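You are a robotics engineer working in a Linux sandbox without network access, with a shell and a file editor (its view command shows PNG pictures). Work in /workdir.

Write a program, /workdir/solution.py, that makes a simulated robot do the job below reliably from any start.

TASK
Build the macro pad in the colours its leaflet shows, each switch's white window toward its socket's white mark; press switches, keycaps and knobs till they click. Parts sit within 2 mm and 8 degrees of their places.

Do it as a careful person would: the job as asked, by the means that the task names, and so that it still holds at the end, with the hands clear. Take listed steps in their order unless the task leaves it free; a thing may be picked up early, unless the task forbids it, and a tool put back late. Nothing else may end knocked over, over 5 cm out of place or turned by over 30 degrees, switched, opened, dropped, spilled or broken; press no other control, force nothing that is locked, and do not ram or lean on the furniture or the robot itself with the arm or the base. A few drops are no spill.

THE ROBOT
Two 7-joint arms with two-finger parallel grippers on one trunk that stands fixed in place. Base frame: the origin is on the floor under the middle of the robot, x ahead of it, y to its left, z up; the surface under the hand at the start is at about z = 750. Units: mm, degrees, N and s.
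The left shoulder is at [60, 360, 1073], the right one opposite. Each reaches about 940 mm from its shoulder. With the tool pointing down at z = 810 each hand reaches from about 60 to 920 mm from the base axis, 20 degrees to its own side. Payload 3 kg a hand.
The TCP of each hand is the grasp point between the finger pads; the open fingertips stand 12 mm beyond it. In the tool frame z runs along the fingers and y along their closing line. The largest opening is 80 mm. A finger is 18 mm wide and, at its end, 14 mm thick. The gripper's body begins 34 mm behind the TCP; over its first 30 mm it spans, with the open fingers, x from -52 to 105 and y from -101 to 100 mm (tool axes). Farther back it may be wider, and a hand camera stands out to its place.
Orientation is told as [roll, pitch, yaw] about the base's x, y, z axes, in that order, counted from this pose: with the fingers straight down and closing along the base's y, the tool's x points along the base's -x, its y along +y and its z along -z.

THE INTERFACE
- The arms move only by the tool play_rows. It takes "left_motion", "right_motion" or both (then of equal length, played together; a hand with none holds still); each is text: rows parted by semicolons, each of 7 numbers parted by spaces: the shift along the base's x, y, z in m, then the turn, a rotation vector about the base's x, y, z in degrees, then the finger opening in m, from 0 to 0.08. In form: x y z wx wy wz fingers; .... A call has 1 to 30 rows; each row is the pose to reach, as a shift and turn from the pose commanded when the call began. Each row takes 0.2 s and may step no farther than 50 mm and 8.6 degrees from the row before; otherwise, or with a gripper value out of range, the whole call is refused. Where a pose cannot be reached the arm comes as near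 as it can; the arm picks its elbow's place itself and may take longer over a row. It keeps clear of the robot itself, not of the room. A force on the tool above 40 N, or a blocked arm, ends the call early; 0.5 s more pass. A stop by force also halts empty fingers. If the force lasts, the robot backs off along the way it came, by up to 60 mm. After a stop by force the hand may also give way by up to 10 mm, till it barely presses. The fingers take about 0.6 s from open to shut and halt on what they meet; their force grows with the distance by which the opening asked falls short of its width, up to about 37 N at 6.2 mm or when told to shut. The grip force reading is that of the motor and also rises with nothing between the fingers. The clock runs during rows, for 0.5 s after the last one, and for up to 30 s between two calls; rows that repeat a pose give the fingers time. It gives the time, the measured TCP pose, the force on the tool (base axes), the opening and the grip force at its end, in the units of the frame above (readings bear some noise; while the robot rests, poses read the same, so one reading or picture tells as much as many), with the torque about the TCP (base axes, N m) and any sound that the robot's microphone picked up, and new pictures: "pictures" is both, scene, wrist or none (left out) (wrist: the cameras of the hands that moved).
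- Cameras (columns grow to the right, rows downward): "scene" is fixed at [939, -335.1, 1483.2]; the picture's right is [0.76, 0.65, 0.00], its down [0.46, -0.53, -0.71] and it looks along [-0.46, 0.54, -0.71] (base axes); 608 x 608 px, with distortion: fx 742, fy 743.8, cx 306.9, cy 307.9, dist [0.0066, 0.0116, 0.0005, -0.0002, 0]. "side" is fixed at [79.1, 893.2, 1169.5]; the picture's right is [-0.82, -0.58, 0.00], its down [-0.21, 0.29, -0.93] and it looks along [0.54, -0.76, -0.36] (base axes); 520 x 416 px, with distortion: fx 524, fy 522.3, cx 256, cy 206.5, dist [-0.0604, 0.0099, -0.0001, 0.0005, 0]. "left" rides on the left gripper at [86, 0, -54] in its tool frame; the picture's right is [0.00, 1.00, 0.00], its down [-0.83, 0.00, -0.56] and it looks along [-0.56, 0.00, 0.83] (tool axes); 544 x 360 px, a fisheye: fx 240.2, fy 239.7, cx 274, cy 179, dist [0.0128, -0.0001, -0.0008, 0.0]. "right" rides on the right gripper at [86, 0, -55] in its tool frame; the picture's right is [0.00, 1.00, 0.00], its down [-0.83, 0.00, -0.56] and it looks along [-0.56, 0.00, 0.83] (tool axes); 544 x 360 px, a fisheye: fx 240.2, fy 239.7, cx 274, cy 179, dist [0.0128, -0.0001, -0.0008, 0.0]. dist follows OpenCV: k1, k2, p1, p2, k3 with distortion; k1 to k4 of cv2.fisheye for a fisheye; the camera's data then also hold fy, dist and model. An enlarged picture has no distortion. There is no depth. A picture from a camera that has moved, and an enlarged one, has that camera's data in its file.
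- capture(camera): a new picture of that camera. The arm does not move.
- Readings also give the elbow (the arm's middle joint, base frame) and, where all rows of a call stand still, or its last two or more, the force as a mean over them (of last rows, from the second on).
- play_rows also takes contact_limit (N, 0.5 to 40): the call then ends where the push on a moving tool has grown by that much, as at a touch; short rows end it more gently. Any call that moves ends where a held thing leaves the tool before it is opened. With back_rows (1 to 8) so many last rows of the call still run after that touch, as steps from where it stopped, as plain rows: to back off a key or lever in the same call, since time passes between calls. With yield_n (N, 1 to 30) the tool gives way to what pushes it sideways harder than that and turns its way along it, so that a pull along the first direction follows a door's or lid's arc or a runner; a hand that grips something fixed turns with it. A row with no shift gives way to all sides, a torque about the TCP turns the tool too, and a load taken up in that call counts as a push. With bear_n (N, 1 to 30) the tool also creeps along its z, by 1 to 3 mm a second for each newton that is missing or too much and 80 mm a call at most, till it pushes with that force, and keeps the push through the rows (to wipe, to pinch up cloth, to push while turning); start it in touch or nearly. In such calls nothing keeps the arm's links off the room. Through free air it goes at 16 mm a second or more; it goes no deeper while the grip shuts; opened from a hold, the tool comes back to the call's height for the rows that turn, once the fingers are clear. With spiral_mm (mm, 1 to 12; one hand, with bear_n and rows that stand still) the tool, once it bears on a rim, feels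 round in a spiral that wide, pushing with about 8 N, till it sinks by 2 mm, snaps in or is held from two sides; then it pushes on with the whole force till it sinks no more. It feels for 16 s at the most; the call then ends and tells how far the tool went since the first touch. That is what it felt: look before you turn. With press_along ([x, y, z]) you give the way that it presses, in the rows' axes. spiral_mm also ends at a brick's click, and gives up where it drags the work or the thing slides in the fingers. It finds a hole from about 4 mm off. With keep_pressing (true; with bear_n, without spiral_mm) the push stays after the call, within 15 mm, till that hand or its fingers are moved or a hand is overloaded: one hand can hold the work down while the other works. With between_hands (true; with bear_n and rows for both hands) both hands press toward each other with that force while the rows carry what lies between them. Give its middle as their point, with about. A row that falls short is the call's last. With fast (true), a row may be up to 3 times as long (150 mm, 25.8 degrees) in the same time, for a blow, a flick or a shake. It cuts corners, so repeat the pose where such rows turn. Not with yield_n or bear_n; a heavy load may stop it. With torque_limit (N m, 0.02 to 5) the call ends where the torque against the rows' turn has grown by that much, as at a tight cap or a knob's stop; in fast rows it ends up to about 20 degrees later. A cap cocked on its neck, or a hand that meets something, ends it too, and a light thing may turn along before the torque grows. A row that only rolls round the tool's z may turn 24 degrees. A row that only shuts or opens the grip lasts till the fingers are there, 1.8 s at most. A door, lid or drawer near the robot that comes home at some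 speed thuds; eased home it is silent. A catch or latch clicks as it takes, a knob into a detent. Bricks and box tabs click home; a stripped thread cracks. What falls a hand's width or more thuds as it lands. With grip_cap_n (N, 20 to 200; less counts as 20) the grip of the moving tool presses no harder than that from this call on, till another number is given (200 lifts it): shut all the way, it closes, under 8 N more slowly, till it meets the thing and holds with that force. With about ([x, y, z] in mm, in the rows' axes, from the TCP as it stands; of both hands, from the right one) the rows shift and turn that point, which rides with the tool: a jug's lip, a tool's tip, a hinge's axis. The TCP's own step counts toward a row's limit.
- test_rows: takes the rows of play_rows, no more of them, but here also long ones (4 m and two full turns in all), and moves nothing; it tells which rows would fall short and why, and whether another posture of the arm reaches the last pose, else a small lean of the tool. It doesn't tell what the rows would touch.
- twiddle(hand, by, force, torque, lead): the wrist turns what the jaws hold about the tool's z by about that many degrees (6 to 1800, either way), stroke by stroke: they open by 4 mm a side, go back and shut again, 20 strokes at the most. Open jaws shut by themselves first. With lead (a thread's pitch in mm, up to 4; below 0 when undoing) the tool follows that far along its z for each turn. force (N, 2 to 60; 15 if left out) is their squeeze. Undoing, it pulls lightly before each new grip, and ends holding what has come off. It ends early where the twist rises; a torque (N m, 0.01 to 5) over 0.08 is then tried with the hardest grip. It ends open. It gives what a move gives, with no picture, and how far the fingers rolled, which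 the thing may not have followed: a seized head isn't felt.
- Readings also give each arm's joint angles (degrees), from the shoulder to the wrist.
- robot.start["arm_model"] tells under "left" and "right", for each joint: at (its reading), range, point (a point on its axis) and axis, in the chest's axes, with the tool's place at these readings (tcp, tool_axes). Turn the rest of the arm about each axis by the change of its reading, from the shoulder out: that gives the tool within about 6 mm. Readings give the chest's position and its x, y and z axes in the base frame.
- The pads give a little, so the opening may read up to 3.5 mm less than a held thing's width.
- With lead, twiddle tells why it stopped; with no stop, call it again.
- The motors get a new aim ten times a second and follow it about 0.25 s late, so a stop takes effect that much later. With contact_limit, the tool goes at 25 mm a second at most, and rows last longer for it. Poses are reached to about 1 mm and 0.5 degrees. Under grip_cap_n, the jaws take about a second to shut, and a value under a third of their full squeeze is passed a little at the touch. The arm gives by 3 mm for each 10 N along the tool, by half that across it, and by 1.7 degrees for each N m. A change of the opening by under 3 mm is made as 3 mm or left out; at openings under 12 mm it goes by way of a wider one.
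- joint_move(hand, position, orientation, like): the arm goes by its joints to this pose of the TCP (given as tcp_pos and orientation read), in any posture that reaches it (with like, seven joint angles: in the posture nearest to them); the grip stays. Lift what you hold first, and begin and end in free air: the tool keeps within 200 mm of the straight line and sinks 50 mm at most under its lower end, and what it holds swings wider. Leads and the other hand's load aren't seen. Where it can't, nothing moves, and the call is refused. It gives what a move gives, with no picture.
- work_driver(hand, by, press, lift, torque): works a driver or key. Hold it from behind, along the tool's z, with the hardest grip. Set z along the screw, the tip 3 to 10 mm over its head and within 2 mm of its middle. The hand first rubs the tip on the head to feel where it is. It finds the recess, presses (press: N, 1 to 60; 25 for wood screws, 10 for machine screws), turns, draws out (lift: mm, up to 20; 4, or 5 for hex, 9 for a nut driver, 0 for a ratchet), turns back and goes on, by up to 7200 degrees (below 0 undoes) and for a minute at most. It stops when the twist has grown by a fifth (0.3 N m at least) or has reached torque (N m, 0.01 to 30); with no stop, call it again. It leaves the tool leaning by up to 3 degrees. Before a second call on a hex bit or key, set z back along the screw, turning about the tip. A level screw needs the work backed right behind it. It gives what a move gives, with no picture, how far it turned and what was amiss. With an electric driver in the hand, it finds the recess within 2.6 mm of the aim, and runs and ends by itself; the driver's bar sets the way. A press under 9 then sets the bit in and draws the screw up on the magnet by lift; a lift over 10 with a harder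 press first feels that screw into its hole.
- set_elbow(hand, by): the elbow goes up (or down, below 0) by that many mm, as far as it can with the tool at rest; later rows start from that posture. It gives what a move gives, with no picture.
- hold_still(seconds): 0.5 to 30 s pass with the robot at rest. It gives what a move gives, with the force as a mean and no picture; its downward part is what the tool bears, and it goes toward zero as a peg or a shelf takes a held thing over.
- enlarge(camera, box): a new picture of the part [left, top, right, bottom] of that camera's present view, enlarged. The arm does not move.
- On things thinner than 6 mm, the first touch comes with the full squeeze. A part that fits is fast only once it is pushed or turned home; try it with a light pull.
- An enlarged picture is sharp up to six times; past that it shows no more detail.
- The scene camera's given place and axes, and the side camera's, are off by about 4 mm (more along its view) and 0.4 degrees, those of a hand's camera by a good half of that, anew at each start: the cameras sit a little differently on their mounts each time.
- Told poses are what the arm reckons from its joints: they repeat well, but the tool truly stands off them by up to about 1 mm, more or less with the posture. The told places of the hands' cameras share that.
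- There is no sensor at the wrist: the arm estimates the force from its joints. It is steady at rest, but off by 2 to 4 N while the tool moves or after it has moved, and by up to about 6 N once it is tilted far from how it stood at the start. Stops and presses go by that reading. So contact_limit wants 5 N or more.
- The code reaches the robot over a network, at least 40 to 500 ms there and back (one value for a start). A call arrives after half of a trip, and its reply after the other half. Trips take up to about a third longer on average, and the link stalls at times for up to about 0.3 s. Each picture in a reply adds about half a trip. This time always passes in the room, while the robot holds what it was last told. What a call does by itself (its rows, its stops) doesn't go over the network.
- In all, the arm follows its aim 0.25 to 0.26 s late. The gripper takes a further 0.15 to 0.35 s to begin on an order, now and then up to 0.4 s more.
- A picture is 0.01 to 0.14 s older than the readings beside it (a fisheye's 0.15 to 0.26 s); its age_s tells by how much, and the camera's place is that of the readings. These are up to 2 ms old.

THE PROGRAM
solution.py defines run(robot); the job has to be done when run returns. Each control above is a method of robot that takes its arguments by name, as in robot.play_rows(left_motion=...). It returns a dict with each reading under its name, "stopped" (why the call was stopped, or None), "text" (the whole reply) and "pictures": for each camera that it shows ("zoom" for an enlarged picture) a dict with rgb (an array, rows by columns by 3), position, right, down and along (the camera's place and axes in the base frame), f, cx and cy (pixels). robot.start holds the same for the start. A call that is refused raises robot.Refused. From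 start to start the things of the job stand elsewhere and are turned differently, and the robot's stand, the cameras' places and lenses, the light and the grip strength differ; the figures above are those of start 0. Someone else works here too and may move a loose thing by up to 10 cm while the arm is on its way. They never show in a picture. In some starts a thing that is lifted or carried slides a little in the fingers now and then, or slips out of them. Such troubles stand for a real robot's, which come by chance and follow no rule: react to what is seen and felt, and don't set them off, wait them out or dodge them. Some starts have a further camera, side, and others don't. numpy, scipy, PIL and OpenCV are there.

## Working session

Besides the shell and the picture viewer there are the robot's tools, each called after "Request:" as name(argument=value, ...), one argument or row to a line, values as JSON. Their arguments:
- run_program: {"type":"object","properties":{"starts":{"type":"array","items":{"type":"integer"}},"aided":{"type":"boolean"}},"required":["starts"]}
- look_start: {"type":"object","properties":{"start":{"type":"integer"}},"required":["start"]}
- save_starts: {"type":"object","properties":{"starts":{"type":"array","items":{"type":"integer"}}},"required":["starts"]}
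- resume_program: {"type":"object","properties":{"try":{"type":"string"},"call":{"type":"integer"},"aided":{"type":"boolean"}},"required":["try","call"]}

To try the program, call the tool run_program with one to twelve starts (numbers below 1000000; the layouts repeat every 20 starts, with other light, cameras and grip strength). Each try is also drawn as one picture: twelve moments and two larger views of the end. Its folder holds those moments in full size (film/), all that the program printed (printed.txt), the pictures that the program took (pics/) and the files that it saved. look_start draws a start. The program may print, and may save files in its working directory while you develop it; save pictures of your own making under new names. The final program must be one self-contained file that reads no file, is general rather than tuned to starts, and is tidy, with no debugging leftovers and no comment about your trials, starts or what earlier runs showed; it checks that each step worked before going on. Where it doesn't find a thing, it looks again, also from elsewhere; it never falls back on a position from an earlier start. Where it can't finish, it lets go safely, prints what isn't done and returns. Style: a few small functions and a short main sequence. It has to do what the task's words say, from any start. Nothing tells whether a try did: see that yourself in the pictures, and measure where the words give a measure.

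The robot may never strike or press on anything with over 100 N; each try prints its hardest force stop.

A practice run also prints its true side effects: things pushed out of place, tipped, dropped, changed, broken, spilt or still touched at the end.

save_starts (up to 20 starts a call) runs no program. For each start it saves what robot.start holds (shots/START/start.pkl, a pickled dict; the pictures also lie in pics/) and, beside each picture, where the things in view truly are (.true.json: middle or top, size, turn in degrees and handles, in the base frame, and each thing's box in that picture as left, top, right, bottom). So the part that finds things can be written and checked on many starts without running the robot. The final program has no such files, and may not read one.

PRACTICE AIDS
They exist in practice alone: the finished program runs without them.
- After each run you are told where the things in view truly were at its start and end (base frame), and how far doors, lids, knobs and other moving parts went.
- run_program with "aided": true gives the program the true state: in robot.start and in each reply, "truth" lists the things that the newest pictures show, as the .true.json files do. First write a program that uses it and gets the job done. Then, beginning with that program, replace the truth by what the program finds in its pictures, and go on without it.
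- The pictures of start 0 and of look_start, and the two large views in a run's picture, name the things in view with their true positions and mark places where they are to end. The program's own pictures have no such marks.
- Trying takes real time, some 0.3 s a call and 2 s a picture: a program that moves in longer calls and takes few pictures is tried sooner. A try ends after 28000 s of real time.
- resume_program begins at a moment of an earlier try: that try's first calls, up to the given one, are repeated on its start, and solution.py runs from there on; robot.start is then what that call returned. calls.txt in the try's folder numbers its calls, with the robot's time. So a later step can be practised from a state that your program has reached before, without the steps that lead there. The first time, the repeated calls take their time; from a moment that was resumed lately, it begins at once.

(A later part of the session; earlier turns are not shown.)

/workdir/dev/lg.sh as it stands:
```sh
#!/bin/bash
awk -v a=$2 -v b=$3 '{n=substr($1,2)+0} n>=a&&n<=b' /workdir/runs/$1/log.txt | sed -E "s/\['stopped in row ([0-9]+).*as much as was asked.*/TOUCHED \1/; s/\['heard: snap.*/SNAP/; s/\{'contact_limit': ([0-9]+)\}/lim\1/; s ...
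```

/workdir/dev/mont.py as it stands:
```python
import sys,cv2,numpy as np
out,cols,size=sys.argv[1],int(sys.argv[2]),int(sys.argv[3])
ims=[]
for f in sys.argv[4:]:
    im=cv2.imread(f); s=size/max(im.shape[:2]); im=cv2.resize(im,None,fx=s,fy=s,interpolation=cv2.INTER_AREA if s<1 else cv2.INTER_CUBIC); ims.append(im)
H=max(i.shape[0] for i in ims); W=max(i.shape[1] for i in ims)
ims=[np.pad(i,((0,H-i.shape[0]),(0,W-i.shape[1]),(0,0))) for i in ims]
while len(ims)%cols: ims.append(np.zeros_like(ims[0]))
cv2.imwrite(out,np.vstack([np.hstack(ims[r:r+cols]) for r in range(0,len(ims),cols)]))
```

```bash
cd /workdir && n=$(grep "===== white" runs/017_start14/log.txt | head -1 | sed 's/#\([0-9]*\).*/\1/'); dev/lg.sh 017_start14 $((n+10)) $((n+30)) 200
```

```text
#230. r [518.7 -186.4 803.4|r-0.1 p-0.1 y-0.2] err [-0.35 -0.1   0.34] gap 21.1 F [-0.9, 1.5, 1.0] lim10 
#231. r [518.7 -186.3 802.5|r-0.1 p-0.1 y-0.2] err [-0.71 -0.1  -0.21] gap 21.1 F [-1.0, 1.1, 0.7]  
#232. r [518.7 -186.5 803.4|r-0.1 p-0.1 y-0.2] err [-1.06 -0.3   0.13] gap 21.1 F [-1.1, 0.8, 0.1]  
#233. r [519.1 -186.2 787.8|r-0.2 p-0.1 y0.2] err [-0.66  0.    0.78] gap 21.1 F [-0.7, -0.1, 0.2] lim7 
#234. r [519.2 -186.2 787.8|r-0.2 p-0.1 y0.2] err [-0.56  0.    0.78] gap 17.1 F [-0.8, -0.1, 0.2]  
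#234 held [-0.17 -0.05 -14.14|r0.2 p0.1 y-0.0] 17.1
#235. r [519.2 -185.9 823.7|r-0.2 p-0.1 y0.2] err [-0.56  0.3  -0.3 ] gap 17.1 F [-1.0, 0.8, -0.9]  
#236. r [561.0 89.6 831.0|r-0.1 p-0.2 y79.1] err [-0.47 -0.28  0.35] gap 17.1 F [-1.0, -0.2, -0.1]  
#237 track [532.86 33.51 772.57|r0.0 p0.0 y-100.1] 0.92
#238. r [560.6 89.4 806.3|r-0.0 p-0.1 y79.6] err [-0.58 -0.17 -0.21] gap 17.1 F [-1.1, 1.5, 1.3] lim10 
#239 in hand [0.02 -0.08 0.89|r0.0 p-0.1 y0.0] 0.8 17.1
#240. r [560.6 89.4 806.4|r-0.0 p-0.1 y79.6] err [-1.08 -0.36 -0.11] gap 17.1 F [-1.2, 1.4, 1.3]  
#241. r [561.7 90.2 806.4|r-0.0 p-0.1 y79.6] err [-0.48  0.25 -0.01] gap 17.1 F [-1.8, 1.4, 0.5]  
#242. r [561.5 90.0 794.1|r-0.0 p-0.1 y79.6] err [-0.68  0.05  4.47] gap 17.1 F [-0.8, 1.3, 1.0] lim7 TOUCHED 9
#242 TOUCH keycap 1.48 [0.47 -0.32 1.48|r0.0 p-0.2 y-0.3] 17.1
#243. r [561.6 90.0 794.1|r-0.0 p-0.1 y79.6] err [0.1 0.  0. ] gap 22.3 F [-0.8, 1.3, 0.9]  
#244. r [561.0 89.5 809.5|r0.0 p0.3 y79.6] err [-0.15  0.09  0.23] gap 22.3 F [-0.5, 1.2, -1.2]  
#245. r [561.2 89.5 809.3|r0.0 p0.3 y79.6] err [0.05 0.09 0.03] gap 0.0 F [-0.8, 1.2, -1.0]  
#246. r [561.5 89.5 802.9|r0.0 p0.3 y79.6] err [ 0.35  0.09 19.66] gap 0.0 F [-1.4, 1.9, 0.6] lim20 TOUCHED 11
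#246 PRESS keycap 20 False 1.63
#247. r [561.7 89.7 802.9|r0.0 p0.3 y79.6] err [ 0.2   0.2  19.63] gap 0.0 F [-1.4, 1.7, 1.8] lim27 TOUCHED 10
#247 PRESS keycap 27 False 1.63
#248. r [561.7 90.1 802.9|r0.0 p0.3 y79.6] err [ 0.    0.4  19.63] gap 0.0 F [-1.3, 1.6, 3.2] lim33 TOUCHED 12
#248 PRESS keycap 33 False 1.63
#249. r [561.5 89.6 818.0|r0.0 p0.3 y79.6] err [-0.2 -0.5 -0.9] gap 30.1 F [-1.1, 0.5, -1.1]  
#250 SITS keycap [-0.07 -0.28 1.27|r0.0 p0.0 y-0.4] 0.88
#250 ===== yellow keycap (-33, 18)
```

```bash
cd /workdir && grep -E " (fine|held|in hand|track|calibrate|PRESS|=====) " runs/017_start6/log.txt | awk '{n=substr($1,2)+0} n<=300' | cut -c1-110 | sed -E 's/r0.0 p0.0 //' | head -70; dev/lg.sh 017_start6 170 176 140
```

```text
#14 calibrate right [531.37 138.34 773.50|y163.6] 0.89 [ 0.52  0.39 -2.33]
#23 calibrate left [530.43 138.74 771.27|y162.8] 0.87 [ 0.78 -2.2  -0.28]
#23 ===== red switch (-60, 18)
#30 fine [620.90 330.05 785.84|y-90.6] 0.82
#33 held [0.35 -0.20 -9.96|y0.1] 14.60
#36 track [531.34 138.87 771.66|y162.8] 0.78
#38 in hand [0.19 0.19 -0.36|r-0.0 p0.2 y-0.0] 0.85 14.60
#52 PRESS switch 20 True 1.04
#52 ===== red switch (-33, 18)
#61 fine [569.17 380.20 785.60|y-90.6] 0.77
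#65 held [0.20 0.39 -10.80|r0.1 p-0.0 y0.0] 14.60
#68 track [531.36 139.18 771.44|y162.9] 0.83
#70 in hand [0.17 -0.17 -0.06|r-0.0 p0.3 y0.0] 0.83 14.60
#77 PRESS switch 20 False 2.46
#78 PRESS switch 27 True 1.16
#78 ===== red switch (-6, 18)
#87 fine [621.01 430.11 785.54|y-90.6] 0.85
#92 held [-0.63 -0.11 -10.86|r-0.1 p0.1 y0.1] 14.60
#95 track [531.13 138.79 771.23|y162.8] 0.85
#97 in hand [0.23 0.13 -0.37|r0.0 p0.3 y-0.0] 0.83 14.60
#103 PRESS switch 20 True 1.37
#103 ===== red switch (21, 18)
#112 fine [568.81 280.33 785.90|y-90.6] 0.82
#115 held [0.22 0.79 -10.40|r-0.1 p0.2 y0.2] 14.60
#118 track [530.76 138.64 771.19|y162.9] 0.86
#120 in hand [0.22 -0.13 -0.67|r0.0 p0.4 y-0.0] 0.83 14.60
#127 PRESS switch 20 True 1.31
#127 ===== blue switch (-60, -18)
#136 fine [621.14 380.20 786.11|y-90.5] 0.84
#139 held [0.12 0.22 -10.99|r-0.1 p-0.1 y0.0] 14.60
#142 track [531.07 139.51 771.20|y162.9] 0.81
#144 in hand [0.18 0.03 -0.64|r-0.0 p0.3 y0.0] 0.85 14.60
#150 PRESS switch 20 True 1.60
#150 ===== blue switch (-33, -18)
#159 fine [569.25 430.07 784.33|y-91.2] 0.75
#164 held [0.55 -0.34 -9.78|r0.0 p-0.2 y179.9] 14.60
#167 track [530.20 139.33 770.86|y162.9] 0.80
#169 in hand [-0.09 -0.09 0.01|r-0.0 p-0.1 y0.0] 0.83 14.60
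#191 track [529.92 139.20 771.03|y162.8] 0.84
#193 in hand [-0.07 -0.02 0.44|r-0.0 p0.1 y-0.0] 0.86 14.60
#214 track [529.88 139.09 770.98|y162.9] 0.83
#216 in hand [-0.12 0.18 0.36|r-0.0 p-0.1 y0.0] 0.84 14.60
#237 track [529.85 139.19 771.26|y162.9] 0.84
#239 in hand [-0.12 -0.14 -0.56|r0.0 p0.1 y0.0] 0.86 14.60
#261 ===== blue switch (-33, -18)
#273 fine [620.90 279.96 785.40|y-90.5] 0.77
#277 held [0.40 -0.37 -10.20|r-0.4 p-0.3 y-0.4] 14.60
#280 track [530.62 139.16 771.51|y162.9] 0.87
#282 in hand [0.15 0.02 0.01|r0.0 p0.1 y-0.0] 0.87 14.60
#297 PRESS switch 20 True 1.29
#297 ===== blue switch (-6, -18)
#170. l [566.2 147.3 795.2|r0.1 p-0.1 y-17.2] err [0.11 1.37 0.26] gap 14.6 F [-0.9, -0.2, -1.1]  
#171. l [567.0 146.7 795.0|r0.1 p-0.1 y-17.2] err [0.73 1.12 0.06] gap 14.6 F [-1.2, -0.5, -0.9]  
#172. l [566.6 145.9 784.8|r0.1 p-0.1 y-17.2] err [0.33 0.32 6.94] gap 14.6 F [0.8, -0.9, 0.2] lim7 TOUCHED 8
#172 TOUCH switch 3.88 [0.52 -0.93 3.88|r0.1 p0.0 y-0.1] 14.6
#173. l [566.8 146.5 787.5|r0.1 p-0.1 y-17.2] err [ 0.2  0.6 -0.3] gap 14.6 F [1.2, 0.0, 0.8]  
#174. l [566.3 147.1 787.3|r0.1 p-0.1 y-17.2] err [ 0.24  0.17 -0.5 ] gap 14.6 F [-0.2, 0.2, 1.3]  
#175. l [566.0 148.6 787.2|r0.1 p-0.1 y-17.2] err [-0.02  1.24 -0.8 ] gap 14.6 F [-0.6, 0.5, 1.2]  
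#176. l [566.3 148.0 784.5|r0.0 p0.0 y-17.2] err [0.28 0.64 5.78] gap 14.6 F [-1.3, -0.3, -1.6] lim7 TOUCHED 5
#176 TOUCH switch 3.58 [-0.38 0.99 3.58|r-0.0 p0.1 y-0.1] 14.6
```

```bash
cd /workdir && python dev/mont.py dev/m.png 4 400 runs/017_start6/o16[0-9]_fine.jpg runs/017_start6/o1[5-6][0-9]_rough.jpg runs/017_start6/o16[5-9]_held.jpg runs/017_start6/o16[5-9]_track.jpg runs/017_start6/o15[0-9]_fine.jpg runs/017_start14/o239_held.jpg runs/017_start14/o250_sits.jpg runs/017_start14/final.jpg 2>&1 | tail -1; ls runs/017_start6/o1[5-7]*
```

```text
AttributeError: 'NoneType' object has no attribute 'shape'
runs/017_start6/o156_rough.jpg
runs/017_start6/o159_fine.jpg
runs/017_start6/o167_track.jpg
runs/017_start6/o169_held.jpg
```

```bash
cd /workdir/dev && wc -l src/*.py && cat src/a_head.py
```

```text
  162 src/a_head.py
  299 src/b_see.py
  123 src/c_move.py
  347 src/d_job.py
   48 src/z_debug.py
  979 total
"""Builds the macro pad as its leaflet shows. Lengths are in mm, angles in degrees, poses are 4x4 frames."""
from collections import namedtuple

import cv2
import numpy as np
from scipy.ndimage import gaussian_filter1d, maximum_filter
from scipy.optimize import linear_sum_assignment
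from scipy.spatial.transform import Rotation

TABLE, PLATE, TRAVEL = 750, 772.7, 824
SOCKETS = [(x, y) for y in (18, -18) for x in (-60, -33, -6, 21)]
SHAFTS = [(58, 22), (58, -22)]
COLOURS = {
    "switch": dict(red=(1.11, 0.48, 0.40), blue=(0.52, 0.65, 0.94)),
    "keycap": dict(white=(1.07, 1.03, 0.98), yellow=(1.01, 0.84, 0.30), orange=(0.95, 0.52, 0.24),
                   pink=(1.08, 0.81, 0.82), green=(0.33, 0.53, 0.33), teal=(0.39, 0.69, 0.67),
                   purple=(0.59, 0.43, 0.68), black=(0.30, 0.28, 0.27)),
    "knob": dict(gold=(0.71, 0.50, 0.17), silver=(0.64, 0.60, 0.56)),
}
WOOD = (0.76, 0.58, 0.37)
SEARCH_SPOTS = [(560, 110), (560, 390), (560, -170)]
FRONT_SPOTS = [(370, 50), (400, 330), (400, -230)]
LEANS = (-33, 52)


class Stuck(Exception):
    """The job cannot go on."""


# Geometry

def pose(xyz=(0, 0, 0), yaw=0, pitch=0, roll=0):
    frame = np.eye(4)
    frame[:3, :3] = Rotation.from_euler("xyz", [roll, pitch, yaw], degrees=True).as_matrix()
    frame[:3, 3] = xyz
    return frame


def raised(frame, height):
    return pose((0, 0, height)) @ frame


def apply(frame, points):
    return np.asarray(points, float) @ frame[:3, :3].T + frame[:3, 3]


def between(frame, other):
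    return np.linalg.inv(frame) @ other


def yaw_of(frame):
    return np.degrees(np.arctan2(frame[1, 0], frame[0, 0]))


def lean_of(frame):
    """How far the frame's z axis leans toward +x."""
    return np.degrees(np.arctan2(frame[0, 2], frame[2, 2]))


def wrap(angle, middle=0):
    return (angle - middle + 180) % 360 - 180 + middle


def nudged(frame, change):
    step = np.eye(4)
    step[:3, :3] = cv2.Rodrigues(np.radians(change[3:]))[0]
    step[:3, 3] = change[:3]
    return frame @ step


def box_corners(frame, half_x, half_y, low=0, high=0):
    return apply(frame, [[x, y, z] for x in (-half_x, half_x) for y in (-half_y, half_y) for z in (low, high)])


# Shapes. An edge is two points and a sign: 1 if dark inside, -1 if bright inside, 0 for any change of colour.

def ring(half, corner, z, steps=3):
    angles = np.radians([quarter + k * 90 / steps for quarter in (0, 90, 180, 270) for k in range(steps + 1)])
    signs = np.repeat([[1, 1], [-1, 1], [-1, -1], [1, -1]], steps + 1, axis=0)
    return np.c_[signs * (half - corner) + corner * np.c_[np.cos(angles), np.sin(angles)], np.full(len(angles), z)]


def pieces(a, b, count, sign=0):
    return [[*a + (b - a) * k / count, *a + (b - a) * (k + 1) / count, sign] for k in range(count)]


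def rectangle(x, y, z, half_x, half_y, sign, count=1):
    corners = np.array([[1, 1, 0], [-1, 1, 0], [-1, -1, 0], [1, -1, 0], [1, 1, 0]]) * [half_x, half_y, 0] + [x, y, z]
    return [edge for a, b in zip(corners, corners[1:]) for edge in pieces(a, b, count, sign)]


def outline(vertices, eye):
    """The edges of a convex body's silhouette as seen from eye."""
    rays = vertices - eye
    ahead = rays.mean(0) / np.linalg.norm(rays.mean(0))
    flat = rays @ np.linalg.svd(ahead[None])[2][1:].T / (rays @ ahead)[:, None]
    hull = vertices[cv2.convexHull(np.float32(flat * 1000), returnPoints=False).ravel()]
    return [edge for a, b in zip(hull, np.roll(hull, 1, axis=0))
            for edge in pieces(a, b, int(np.linalg.norm(np.cross(b - a, ahead)) / 3 + 0.6))]


def hidden(eye, points, low, high):
    """Which points a box hides from the eye."""
    rays = points - eye + 1e-9
    near, far = np.sort([(low - eye) / rays, (high - eye) / rays], axis=0)
    return near.max(-1) < np.minimum(far.min(-1), 1)


def circle(radius, z):
    points = ring(radius, radius, z, 6 if radius > 5 else 2)
    return [[*a, *b, 0] for a, b in zip(points, points[1:]) if np.linalg.norm(a - b) > 1]


def solid(*rings):
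    return np.vstack([ring(half, corner, z, 6 if corner > 5 else 2) for half, corner, z in rings])


def inner_box(vertices):
    return vertices.min(0) + 1, vertices.max(0) - 1


class Shape(namedtuple("Shape", "solids top_marks bottom_marks")):
    """Convex solids, and edges that show from above or from below."""

    def edges(self, eye):
        marks = self.top_marks if eye[2] > 12 else self.bottom_marks if eye[2] < -12 else []
        edges = np.array([edge for vertices in self.solids for edge in outline(vertices, eye)] + marks)
        for vertices in self.solids:
            edges = edges[~hidden(eye, (edges[:, :3] + edges[:, 3:6]) / 2, *inner_box(vertices))]
        return edges


class Kind(namedtuple("Kind", "name standing lying yaws turns grip seat entry crown")):
    """A kind of part: its shapes, the yaws to seek it at, the turns it may be fitted with, and its heights.

    grip and crown are above its underside, seat is above the plate, and entry is above the seat.
    """

    @property
    def half(self):
        return self.standing.solids[0][:, 0].max()

    @property
    def top(self):
        return self.standing.solids[0][:, 2].max()

    def block(self, frame):
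        return frame, *inner_box(self.standing.solids[0])


HOUSING = solid((7.8, 0.5, 0), (7.8, 0.5, 5.2), (6.4, 0.5, 6.6))
BASE = solid((7, 0.3, 0), (7, 0.3, -3.6), (5.7, 0.3, -5))
STEM, POST = solid((2, 1.4, 6.6), (2, 1.4, 10.2)), solid((2, 2, -5), (2, 2, -8.3))
CAP = Shape([solid((8.8, 0.4, 0.3), (8.7, 0.4, 8.4), (8.25, 0.4, 9.45), (7.2, 0.4, 9.9))], [],
            rectangle(0, 0, 0.3, 2.5, 2.5, 0, 2))
DIAL = Shape([solid((10.5, 10.5, 0), (11, 11, 0.5), (11, 11, 15.2), (10, 10, 16.2))], circle(10, 16.2),
             circle(10.5, 0) + circle(3.2, 0))
SWITCH = Kind("switch", Shape([HOUSING], rectangle(0, 5.75, 6.6, 4, 2.3, -1, 2), []), Shape([HOUSING, BASE, STEM, POST], [], []),
              yaws=range(0, 360, 15), turns=(0,), grip=10.5, seat=0.3, entry=5, crown=10)
KEYCAP = Kind("keycap", CAP, CAP, yaws=range(0, 90, 15), turns=(0, 180), grip=13.5, seat=6.8, entry=4, crown=9.9)
KNOB = Kind("knob", DIAL, DIAL, yaws=(0,), turns=(0, 180), grip=14, seat=0.5, entry=11.5, crown=16.2)
Part = namedtuple("Part", "kind colour spot")
```

```bash
cd /workdir/dev && cat src/b_see.py
```

```text
# Seeing

def camera_pose(picture):
    frame = np.eye(4)
    frame[:3] = np.array([picture[key] for key in ("right", "down", "along", "position")]).T
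    return frame


class View:
    """An enlarged picture with its camera's pose and the boxes that block its sight."""

    def __init__(self, picture, correction, blocks):
        self.rgb = picture["rgb"].astype(np.float32)
        self.focal, self.centre = picture["f"], np.array([picture["cx"], picture["cy"]])
        self.told = camera_pose(picture)
        self.pose, self.blocks = self.told @ correction, blocks

    def pixels(self, points, camera=None):
        local = apply(np.linalg.inv(self.pose if camera is None else camera), points)
        return self.centre + self.focal * local[..., :2] / np.maximum(local[..., 2:], 1)

    def colours(self, pixels):
        return cv2.remap(self.rgb, pixels.astype(np.float32), None, cv2.INTER_LINEAR, borderMode=cv2.BORDER_REPLICATE)

    def shows(self, points):
        pixels = self.pixels(points)
        seen = ((pixels > 2) & (pixels < np.array(self.rgb.shape[1::-1]) - 3)).all(-1)
        for frame, low, high in self.blocks:
            seen &= ~hidden(between(frame, self.pose)[:3, 3], apply(np.linalg.inv(frame), points), low, high)
        return seen

    def flat(self, frame, half):
        """The picture laid onto the frame's xy plane at 1 mm a pixel, each pixel's point, and whether it is in sight."""
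        across = np.arange(-half, half + 1.0)
        points = apply(frame, np.stack(np.meshgrid(across, across, [0.0], indexing="ij"), -1)[:, :, 0])
        return self.colours(self.pixels(points)), points, self.shows(points)

    def at_height(self, point, height):
        eye = self.pose[:3, 3]
        return eye + (point - eye) * (height - eye[2]) / (point[2] - eye[2])


def find_edges(view, frame, edges, reach):
    """For each model edge in sight: its middle, the pixel where the picture has it, its normal, and if it was found."""
    edges = edges[view.shows(apply(frame, edges[:, :6].reshape(-1, 2, 3))).all(1)]
    if not len(edges):
        return np.zeros((0, 3)), np.zeros((0, 2)), np.zeros((0, 2)), np.zeros(0)
    ends = apply(frame, edges[:, :6].reshape(-1, 2, 3))
    pixels = view.pixels(ends)
    along = pixels[:, 1] - pixels[:, 0]
    normal = along[:, ::-1] * [-1, 1] / np.linalg.norm(along, axis=1, keepdims=True)
    per_mm = view.focal / ((ends.mean(1) - view.pose[:3, 3]) @ view.pose[:3, 2])[:, None]
    offsets = np.linspace(-reach, reach, 41)
    line = pixels[:, :1] + np.linspace(0.15, 0.85, 12)[:, None] * along[:, None]
    grid = line[:, :, None] + offsets[:, None] * (normal * per_mm)[:, None, None]
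    profiles = view.colours(grid.reshape(-1, 41, 2)).reshape(-1, 12, 41, 3).mean(1)
    blur = max(1.3, 2.4 / reach)
    slope = gaussian_filter1d(profiles, blur, axis=1, order=1, mode="nearest") * blur * 2.5
    strength = np.where(edges[:, 6:] == 0, np.linalg.norm(slope, axis=2), edges[:, 6:] * slope.mean(2))
    peaks = (strength[:, 1:-1] > strength[:, :-2]) & (strength[:, 1:-1] >= strength[:, 2:])
    best = (strength[:, 1:-1] * peaks * (1 - 0.6 * (offsets[1:-1] / reach) ** 2)).argmax(1) + 1
    before, top, after = (strength[np.arange(len(best)), best + k] for k in (-1, 0, 1))
    offset = offsets[best] + reach / 40 * (after - before) / np.maximum(2 * top - before - after, 1e-6)
    found = view.pixels(ends.mean(1)) + np.clip(offset, -reach, reach)[:, None] * normal * per_mm
    return (edges[:, :3] + edges[:, 3:6]) / 2, found, normal / per_mm, (top > 3) & (top >= before) & (top >= after)


def fit(views, model, start, spread, reaches=(4, 2, 1, 0.6)):
    """Fits a model's edges to the views and returns its pose and the share of edges that agree.

    spread tells how far its shift and turn, and then those of the camera on its mount, may be off; 0 locks one.
    """
    spread = np.r_[spread, np.zeros(12 - len(spread))]
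    free, change = spread > 0, np.zeros(12)
    cameras = [view.pose for view in views]

    def misfit(change):
        frame = nudged(start, change[:6])
        return np.concatenate([((view.pixels(apply(frame, points), nudged(camera, change[6:])) - found) * normal).sum(1)
                               for view, camera, (points, found, normal, _) in zip(views, cameras, hits)])

    for reach in reaches:
        frame = nudged(start, change[:6])
        hits = [find_edges(view, frame, model.edges(between(frame, view.pose)[:3, 3]), reach) for view in views]
        valid = np.concatenate([hit[3] for hit in hits])
        errors = misfit(change)
        slopes = np.array([misfit(change + 1e-3 * unit) - errors for unit in np.eye(12)[free]]).T / 1e-3
        step = np.zeros(free.sum())
        for width in reach * np.array([0.6, 0.4, 0.3, 0.2, 0.2, 0.2]):
            weighted = slopes.T * valid / (1 + ((errors + slopes @ step) / width) ** 2) / 0.2 ** 2
            step = -np.linalg.solve(weighted @ slopes + np.diag(spread[free] ** -2.0),
                                    weighted @ errors + change[free] / spread[free] ** 2)
        change[free] += step
        for view, camera in zip(views, cameras):
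            view.pose = nudged(camera, change[6:])
    agreeing = valid * np.exp(-0.5 * (misfit(change) / (0.4 * reaches[-1])) ** 2)
    return nudged(start, change[:6]), agreeing.sum() / (len(agreeing) + 1)


def best_of(fits):
    return max(fits, key=lambda result: result[1])


def log_slopes(picture):
    return np.gradient(cv2.GaussianBlur(np.log(picture + 15), None, 0.8), axis=(0, 1))


def closedness(picture, seen):
    """How clearly each pixel is ringed by an outline of a part's size."""
    down, right = log_slopes(picture)
    sides = []
    for angle in np.arange(16) * np.pi / 8:
        spoke = np.zeros((29, 29), np.uint8)
        for radius in range(7, 14):
            spoke[14 + round(radius * np.cos(angle)), 14 + round(radius * np.sin(angle))] = 1
        slope = np.linalg.norm(down * np.cos(angle) + right * np.sin(angle), axis=2) * seen
        sides.append(cv2.dilate(slope, spoke, borderValue=0))
    return cv2.GaussianBlur(np.sort(sides, axis=0)[1:6].mean(0).astype(np.float32), None, 2)


def peaks_of(score, least):
    peaks = np.argwhere((score == maximum_filter(score, 15)) & (score > least))
    return sorted(map(tuple, peaks), key=lambda peak: -score[peak])


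def patch_colour(picture, row, column, half=4):
    return np.median(picture[max(row - half, 0):row + half + 1, max(column - half, 0):column + half + 1], axis=(0, 1))


def colour_cost(colour, kind, name):
    """How far a colour is from the named one; shade counts for little."""
    ratio = np.log((colour + 0.05) / (np.array(COLOURS[kind.name][name]) + 0.05))
    shade = np.maximum(np.abs(ratio.mean(-1) + 0.15) - 0.15, 0)
    return ratio.std(-1) * 3 ** 0.5 + shade * (0.1 if kind is KNOB else 0.4)


def likeness(picture, seen, part):
    """How much the patch round each pixel looks like the part, by colour and by size."""
    costs = {name: colour_cost(picture, part.kind, name) for name in COLOURS[part.kind.name]}
    alike = np.exp(-(costs[part.colour] / 0.22) ** 2) * (costs[part.colour] == np.min(list(costs.values()), axis=0))
    ringed = np.minimum(closedness(picture * 180, seen) / 0.08, 1)
    return cv2.GaussianBlur(cv2.blur(alike * seen, (13, 13)) * ringed ** 2, None, 2)


class Pad:
    """The case with the parts that are in it so far."""

    def __init__(self):
        self.frame, self.parts = None, []

    def place(self, part):
        return self.frame @ pose((*part.spot, part.kind.seat))

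    def blocks(self):
        return [part.kind.block(self.place(part)) for part in self.parts]

    def covers(self, point):
        return (np.abs(apply(np.linalg.inv(self.frame), point)[:2]) < (80, 48)).all()

    def explains(self, point, kind):
        """Whether what looks like a part of this kind at the point is one that is already fitted."""
        return any(np.linalg.norm(self.place(part)[:2, 3] - point[:2]) < 8
                   for part in self.parts if kind is SWITCH or part.kind is not SWITCH)

    def edges(self, eye):
        edges = rectangle(0, 0, 0, 79.7, 47.2, 0, 8)
        edges = [edge for index, edge in enumerate(edges) if 0 < index % 8 < 7]
        for x, y in SOCKETS:
            edges += rectangle(x, y + 11.28, 0, 4.05, 1.48, -1)
            if not any(part.spot == (x, y) for part in self.parts):
                edges += rectangle(x, y, 0, 7.47, 7.47, 1)
        for part in {part.spot: part for part in self.parts}.values():
            origin = np.array([*part.spot, part.kind.seat])
            edges += list(part.kind.standing.edges(eye - origin)[::3] + [*origin, *origin, 0])
        return np.array(edges)

    def guesses(self, view, middle):
        """The frames at which the grid of sockets best matches the picture."""
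        picture, points, seen = view.flat(pose((*middle, PLATE + 5)), 200)
        ringed, guesses = np.minimum(closedness(picture, seen), 0.12), []
        for yaw in range(0, 360, 3):
            shifts = np.round(apply(pose(yaw=yaw), np.c_[SOCKETS, np.zeros(8)])[:, :2]).astype(int)
            score = sum(np.roll(ringed, -shift, axis=(0, 1)) for shift in shifts)
            guesses.append((pose((*points.reshape(-1, 3)[score.argmax(), :2], PLATE), yaw), score.max()))
        return [frame for frame, _ in sorted(guesses, key=lambda guess: -guess[1])[:16]]


def read_sheet(view, near):
    """Finds the leaflet's FROM ABOVE panel; returns the sheet's frame at its middle, or None."""
    facing = pose(near, -90) @ pose(roll=60)
    picture, points, seen = view.flat(facing, 300)
    value = picture.max(2)
    paper = cv2.morphologyEx(cv2.GaussianBlur(value, None, 1), cv2.MORPH_CLOSE, np.ones((81, 81), np.uint8))
    dark = np.uint8((value < 0.62 * paper) & seen)
    for contour in cv2.findContours(dark, cv2.RETR_LIST, cv2.CHAIN_APPROX_NONE)[0]:
        top, left, height, width = cv2.boundingRect(contour)
        if 55 < width < 140 and abs(width / height - 1.69) < 0.12 and cv2.contourArea(contour) > 0.88 * width * height:
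            eye, middle = view.pose[:3, 3], points[left:left + width, top:top + height].mean((0, 1))
            facing[:3, 3] = eye + (middle - eye) * 91 / width
            return facing
    return None


def printed_names(view, sheet, kind, spots):
    """The names of the colours that are printed at these spots of the sheet."""
    picture = view.flat(sheet, 220)[0]
    paper = patch_colour(picture, 220, 220 + 36)
    colours = [patch_colour(picture, 220 + round(u), 220 + round(v), 2) / paper for u, v in spots]
    names = list(COLOURS[kind.name])
    costs = np.array([[colour_cost(colour, kind, name) for name in names] for colour in colours])
    chosen = linear_sum_assignment(costs)
    note("printed", kind.name, costs[chosen])  #D
    return [names[index] for index in chosen[1]] if costs[chosen].max() < 0.5 else []


def sheet_parts(view, sheet):
    """All parts in the order of the leaflet's steps."""
    rows = printed_names(view, sheet, SWITCH, [(-166, 190), (-66, 190)])
    parts = [Part(SWITCH, name, spot) for name, spot in zip(np.repeat(rows, 4), SOCKETS)]
    for kind, spots in ((KEYCAP, SOCKETS), (KNOB, SHAFTS)):
        names = printed_names(view, sheet, kind, np.array(spots) * 0.567)
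        parts += [Part(kind, name, spot) for name, spot in zip(names, spots)]
    return parts


def trays_in(picture, seen):
    """Which pixels lie inside a tray, and the colour that white has there, judged by the wood."""
    hue, saturation, _ = cv2.split(cv2.cvtColor(picture / 255, cv2.COLOR_RGB2HSV))
    wood = np.uint8(seen & (hue > 18) & (hue < 50) & (saturation > 0.38))
    wood, trays = cv2.morphologyEx(wood, cv2.MORPH_OPEN, np.ones((3, 3))), np.zeros_like(wood)
    for contour in cv2.findContours(wood, cv2.RETR_EXTERNAL, cv2.CHAIN_APPROX_SIMPLE)[0]:
        if min(cv2.minAreaRect(contour)[1]) > 60:
            cv2.fillConvexPoly(trays, cv2.convexHull(contour), 1)
    white = np.median(picture[wood & trays > 0], axis=0) / WOOD if trays.any() else None
    return cv2.erode(trays, np.ones((25, 25))), white


def edginess(view, frame, half):
    """Where the frame's xy plane shows sharp edges, at 1 mm a pixel; what is out of sight counts as one."""
    picture, _, seen = view.flat(frame, half)
    return np.float32((np.linalg.norm(log_slopes(picture), axis=(0, 3)) > 0.08) | ~seen)


def crowding(view, grasp, kind):
    """How much stands where the fingers would come down."""
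    edges = edginess(view, pose((*grasp[:2, 3], grasp[2, 3] - 8), yaw_of(grasp)), 26)[17:36]
    width = 23 - round(kind.half)
    return max(edges[:, :width].mean(), edges[:, -width:].mean())


def hollow(view, frame, kind):
    """Whether the top of a cap or knob at this pose shows the hole of an underside."""
    grey = view.flat(frame @ pose((0, 0, kind.top)), 6)[0].mean(2)
    around = min(side.mean() for side in (grey[5:8, :2], grey[5:8, -2:], grey[:2, 5:8], grey[-2:, 5:8]))
    return kind is not SWITCH and grey[5:8, 5:8].mean() < 0.83 * around


def fit_standing(views, kind, frame, heights, yaws=(0,)):
    """Fits an upright part that the first view shows at the frame, from each of these heights and yaws."""
    middle = apply(frame, (0, 0, kind.top / 2))
    starts = [pose(views[0].at_height(middle, height + kind.top / 2) - (0, 0, kind.top / 2), yaw_of(frame) + yaw)
              for height in heights for yaw in yaws]
    return best_of(fit(views, kind.standing, start, [4, 4, 6, 0, 0, 10 * (kind is not KNOB)]) for start in starts)


def rough_pose(view, kind, point):
    """The pose of a part that stands near the point, from one picture taken from above."""
    picture, points, seen = view.flat(pose(point), 36)
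    ringed = closedness(picture, seen) * seen * np.exp(-(np.linalg.norm(points - point, axis=2) / 20) ** 2)
    middle = points.reshape(-1, 3)[ringed.argmax()]
    return fit_standing([view], kind, pose(middle - (0, 0, kind.top / 2)), (PLATE + 8, TABLE + 5), kind.yaws)


def middle_of(views, white, part, point):
    """Where near the point the views agree on something that looks like the part."""
    best = []
    for height in range(TABLE + 5, TABLE + 48, 4):
        layers = [view.flat(pose((*point[:2], height)), 32) for view in views]
        points = layers[0][1]
        score = sum(likeness(picture / white, seen, part) for picture, _, seen in layers)
        score *= np.exp(-(np.linalg.norm((points - point)[..., :2], axis=2) / 35) ** 2)
        best.append((points.reshape(-1, 3)[score.argmax()], score.max()))
    return best_of(best)[0]


def lying_pose(views, kind, middle):
    """The pose of a part that may lie any way up, and how well it fits."""
    spread = [4, 4, 4, 15, 15, 15 * (kind is not KNOB)]
    starts = [pose(middle, yaw, tilt) @ pose((0, 0, -kind.top / 2))
              for tilt in (0, 45, 90, 135, 180) for yaw in range(0, 360 if tilt % 180 else 90, 18)]
    rough = sorted((fit(views, kind.lying, start, spread, (4, 2.5, 1.2)) for start in starts), key=lambda one: -one[1])
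    frame, quality = best_of(fit(views, kind.lying, start, spread, (2, 1, 0.6)) for start, _ in rough[:8])
    flip = pose((0, 0, kind.top), pitch=180)
    if kind is not SWITCH and abs(frame[2, 2]) > 0.8:
        frame = frame if frame[2, 2] > 0 else frame @ flip
        frame = frame @ flip if hollow(views[0], frame, kind) else frame
    return frame, quality
```

```bash
cd /workdir/dev && cat src/c_move.py src/z_debug.py build.py
```

```text
# Moving

class Hand:
    """One arm with its gripper and camera. Its frame has the base's axes when the fingers point down."""

    def __init__(self, robot, name):
        self.robot, self.name, self.side = robot, name, 1 if name == "left" else -1
        self.reply, self.lens = robot.start, robot.start["pictures"][name]
        self.aim, self.opening, self.clicked = self.pose, 80, False
        self.mount, self.correction = between(self.pose, camera_pose(self.lens)), np.eye(4)
        self.white = np.full(3, 200.0)

    @property
    def pose(self):
        roll, pitch, yaw = self.reply[self.name + "_orientation"]
        return pose(self.reply[self.name + "_tcp_pos"], yaw, pitch, roll)

    @property
    def gap(self):
        return self.reply[self.name + "_finger_gap"]

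    def distance(self, point):
        return np.hypot(point[0] - 60, point[1] - 360 * self.side)

    def twist(self, frame):
        """How far the wrist stands from the middle of its range at this pose."""
        bearing = np.degrees(np.arctan2(frame[1, 3] - 360 * self.side, frame[0, 3] - 60))
        return wrap(yaw_of(frame) - bearing + 45 * self.side)

    def move(self, target=None, opening=None, step=40, rest=1, **options):
        """One straight move; tells whether the hand arrived."""
        target = self.aim if target is None else target
        self.opening = self.opening if opening is None else opening
        shift = target[:3, 3] - self.aim[:3, 3]
        turn = Rotation.from_matrix(target[:3, :3] @ self.aim[:3, :3].T).as_rotvec(degrees=True)
        count = min(int(max(np.linalg.norm(shift) / step, np.linalg.norm(turn) / 8)) + 1, 30 - rest)
        shares = np.minimum(np.arange(1, count + rest + 1) / count, 1)
        rows = [[*share * shift / 1000, *share * turn, self.opening / 1000] for share in shares]
        motion = "; ".join(" ".join(f"{value:.6f}" for value in row) for row in rows)
        self.reply = self.robot.play_rows(**{self.name + "_motion": motion}, **options)
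        self.clicked |= any(line.startswith("heard") and ("snap" in line or "click" in line)
                            for line in self.reply["text"].splitlines())
        arrived = not self.reply["stopped"] and np.linalg.norm((self.pose - target)[:3, 3]) < 2.5
        log_move(self, target, options)  #D
        self.aim = target if arrived else self.pose
        return arrived

    def rise(self):
        if self.aim[2, 3] < TRAVEL - 1:
            self.move(raised(self.aim, TRAVEL - self.aim[2, 3]), step=20, rest=0)

    def travel(self, target, opening=None):
        """Goes to the target by a way that clears the trays and keeps within the wrist's range."""
        self.rise()
        above = raised(target, max(TRAVEL - target[2, 3], 0))
        swing = wrap(yaw_of(above) - yaw_of(self.aim), self.twist(above) - self.twist(self.aim))
        if abs(swing) > 150:
            self.move(pose((self.aim + above)[:3, 3] / 2, yaw_of(self.aim) + swing / 2), opening, rest=0)
        arrived = self.move(above, opening, rest=2)
        return arrived and (target[2, 3] >= TRAVEL or self.move(target, step=5, rest=2, contact_limit=10))

    def settle(self, target):
        """Takes out what is left between the hand and a target close by."""
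        for _ in range(2):
            error = (target - self.pose)[:3, 3]
            if np.abs(error[:2]).max() < 0.35 and np.abs(target - self.pose)[:3, :3].max() < 0.015:
                break
            self.move(pose(self.aim[:3, 3] + error - target[:3, 3]) @ target, step=5)

    def lower(self, height, force=7, step=2):
        """Goes straight down to this height or till it touches; returns how far above the height it ended."""
        self.move(raised(self.aim, height - self.pose[2, 3]), step=step, contact_limit=force)
        return self.pose[2, 3] - height

    def close_on(self, grasp, kind, spare):
        """Comes down on a part from just above it and shuts the fingers; tells whether it holds it."""
        above = raised(grasp, kind.top + 6)
        self.move(above, opening=2 * kind.half + spare, step=5, rest=3, contact_limit=10)
        self.settle(above)
        if self.lower(grasp[2, 3], step=3) > 2 or np.linalg.norm((self.pose - grasp)[:2, 3]) > 2.5:
            note("BLOCKED", self.pose[2, 3] - grasp[2, 3])  #D
            return False
        self.move(opening=0, rest=2)
        if not self.holds(kind):
            note("MISSED", self.gap)  #D
            self.release()
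        return self.opening == 0

    def holds(self, kind):
        return self.opening == 0 and abs(self.gap + 0.85 - 2 * kind.half) < 1.3

    def release(self):
        self.move(opening=self.gap + 5, rest=2)

    def set_down(self, target):
        """Lowers what the hand holds till it touches, near the target, and lets it go."""
        self.travel(raised(target, 16))
        self.lower(target[2, 3] - 6)
        self.release()

    def park(self):
        home = pose((420, 450 * self.side, 1020))
        if not np.allclose(self.aim, home):
            self.travel(home)

    def look(self, points, blocks=()):
        """An enlarged picture round the points."""
        local = apply(np.linalg.inv(self.pose @ self.mount @ self.correction), points)
        off_axis = np.linalg.norm(local[:, :2], axis=1, keepdims=True)
        angle = np.arctan2(off_axis, local[:, 2:])
        radius = angle if self.lens.get("model") == "fisheye" else np.tan(np.minimum(angle, 1.3))
        pixels = [self.lens["cx"], self.lens["cy"]] + self.lens["f"] * radius * local[:, :2] / off_axis
        size = np.array(self.lens["rgb"].shape[1::-1])
        low, high = np.clip(pixels.min(0), 0, size - 40), np.clip(pixels.max(0), 40, size)
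        box = [int(value) for value in (*low, *np.maximum(high, low + 40))]
        picture = self.robot.enlarge(camera=self.name, box=box)["pictures"]["zoom"]
        fingers = [(self.pose @ pose(yaw=yaw) @ pose((0, self.gap / 2, 0)), np.array(low), np.array(high))
                   for yaw in (0, 180) for low, high in (((-10, 1, -12.5), (10, 16, 16)), ((-13, 10, 8), (13, 45, 50)))]
        view = View(picture, self.correction, fingers + list(blocks))  #D
        keep(view, self)  #D
        return View(picture, self.correction, fingers + list(blocks))


import os, pickle, time
np.set_printoptions(suppress=True, linewidth=250, precision=2)
_LOG = []; _N = [0, 0]
def _f(a):
    if isinstance(a, np.ndarray) and a.shape == (4, 4):
        r = Rotation.from_matrix(a[:3, :3]).as_euler("xyz", degrees=True)
        return "[%.2f %.2f %.2f|r%.1f p%.1f y%.1f]" % (*a[:3, 3], *r)
    if isinstance(a, (float, np.floating)): return "%.2f" % a
    return str(a)
def note(*a):
    if not _LOG: _LOG.append(open("log.txt", "w"))
    print("#%d" % _N[1], *[_f(x) for x in a], file=_LOG[0], flush=True)
def log_move(h, target, options):
    r = h.reply
    extra = [l[:110] for l in r["text"].split("\n") if l and not l.startswith(("left_", "right_", "chest", "t:", "left j", "right j", "stops so", "truth"))]
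    note("   .", h.name[0], "t%.0f" % r["t"], h.pose, "err", (h.pose - target)[:3, 3], "gap", h.gap, "F", r[h.name + "_force"], options or "", extra or "")
def show(tag, v, frame, model):
    im = np.clip(v.rgb, 0, 255).astype(np.uint8).copy(); E = model.edges(between(frame, v.pose)[:3, 3])
    P, F, N, ok = find_edges(v, frame, E, .8); q = v.pixels(apply(frame, P)) if len(P) else []
    for a, b, n, o in zip(q, F, N, ok):
        t = np.array([n[1], -n[0]]); t = t / np.linalg.norm(t) * 4; good = o and abs((a - b) @ n) < .35
        cv2.line(im, tuple(np.int32((a - t) * 16)), tuple(np.int32((a + t) * 16)), (0, 255, 0) if good else (255, 0, 255), 1, cv2.LINE_AA, 4)
    name = "%03d_%s" % (_N[1], tag); cv2.putText(im, name, (5, 15), 0, .5, (255, 255, 0))
    cv2.imwrite("o" + name + ".jpg", im[..., ::-1])
    pickle.dump(frame, open("f" + name + ".pkl", "wb"))
def keep(v, h):
    pickle.dump(dict(rgb=cv2.imencode(".jpg", v.rgb[..., ::-1].astype(np.uint8), [1, 97, cv2.IMWRITE_JPEG_SAMPLING_FACTOR, cv2.IMWRITE_JPEG_SAMPLING_FACTOR_444])[1], focal=v.focal, centre=v.centre, told=v.told, pose=v.pose, blocks=v.blocks, hand=h.pose, gap=h.gap, name=h.name, truth=_T[0]), open("v%03d.pkl" % _N[1], "wb"))
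_T = [None]
def final_look(b):
    if b.pad.frame is None: return
    h = b.take(b.left); m = b.pad.frame[:3, 3]
    h.travel(pose(m + (10, 0, 110), 0, 10), opening=80); v = h.look(box_corners(b.pad.frame, 85, 55)); cv2.imwrite("final.jpg", v.rgb[..., ::-1].astype(np.uint8))
_run = run
def run(robot):
    first = dict(robot.start)
    if "left" not in first["pictures"] or "right" not in first["pictures"]:
        first["pictures"] = {n: robot.capture(camera=n)["pictures"][n] for n in ("left", "right")}
    class Proxy:
        start, Refused = first, robot.Refused
        def __getattr__(self, name):
            def call(**k):
                _N[1] += 1
                r = getattr(robot, name)(**k); _T[0] = r.get("truth") or _T[0]
                return r
            return call
    _T.append(robot.start.get('truth') or []); _run(Proxy())
import glob,sys,re
files=sorted(glob.glob('/workdir/dev/src/*.py'))
if 'final' in sys.argv:
    text=''.join(open(f).read() for f in files if not f.endswith('z_debug.py'))
    text=''.join(l for l in text.splitlines(True) if not l.rstrip().endswith('#D'))
else: text=''.join(open(f).read() for f in files+['/workdir/dev/'+a for a in sys.argv[1:]])
compile(text,'s','exec'); open('/workdir/solution.py','w').write(text); print(len(text.splitlines()),'lines')
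```

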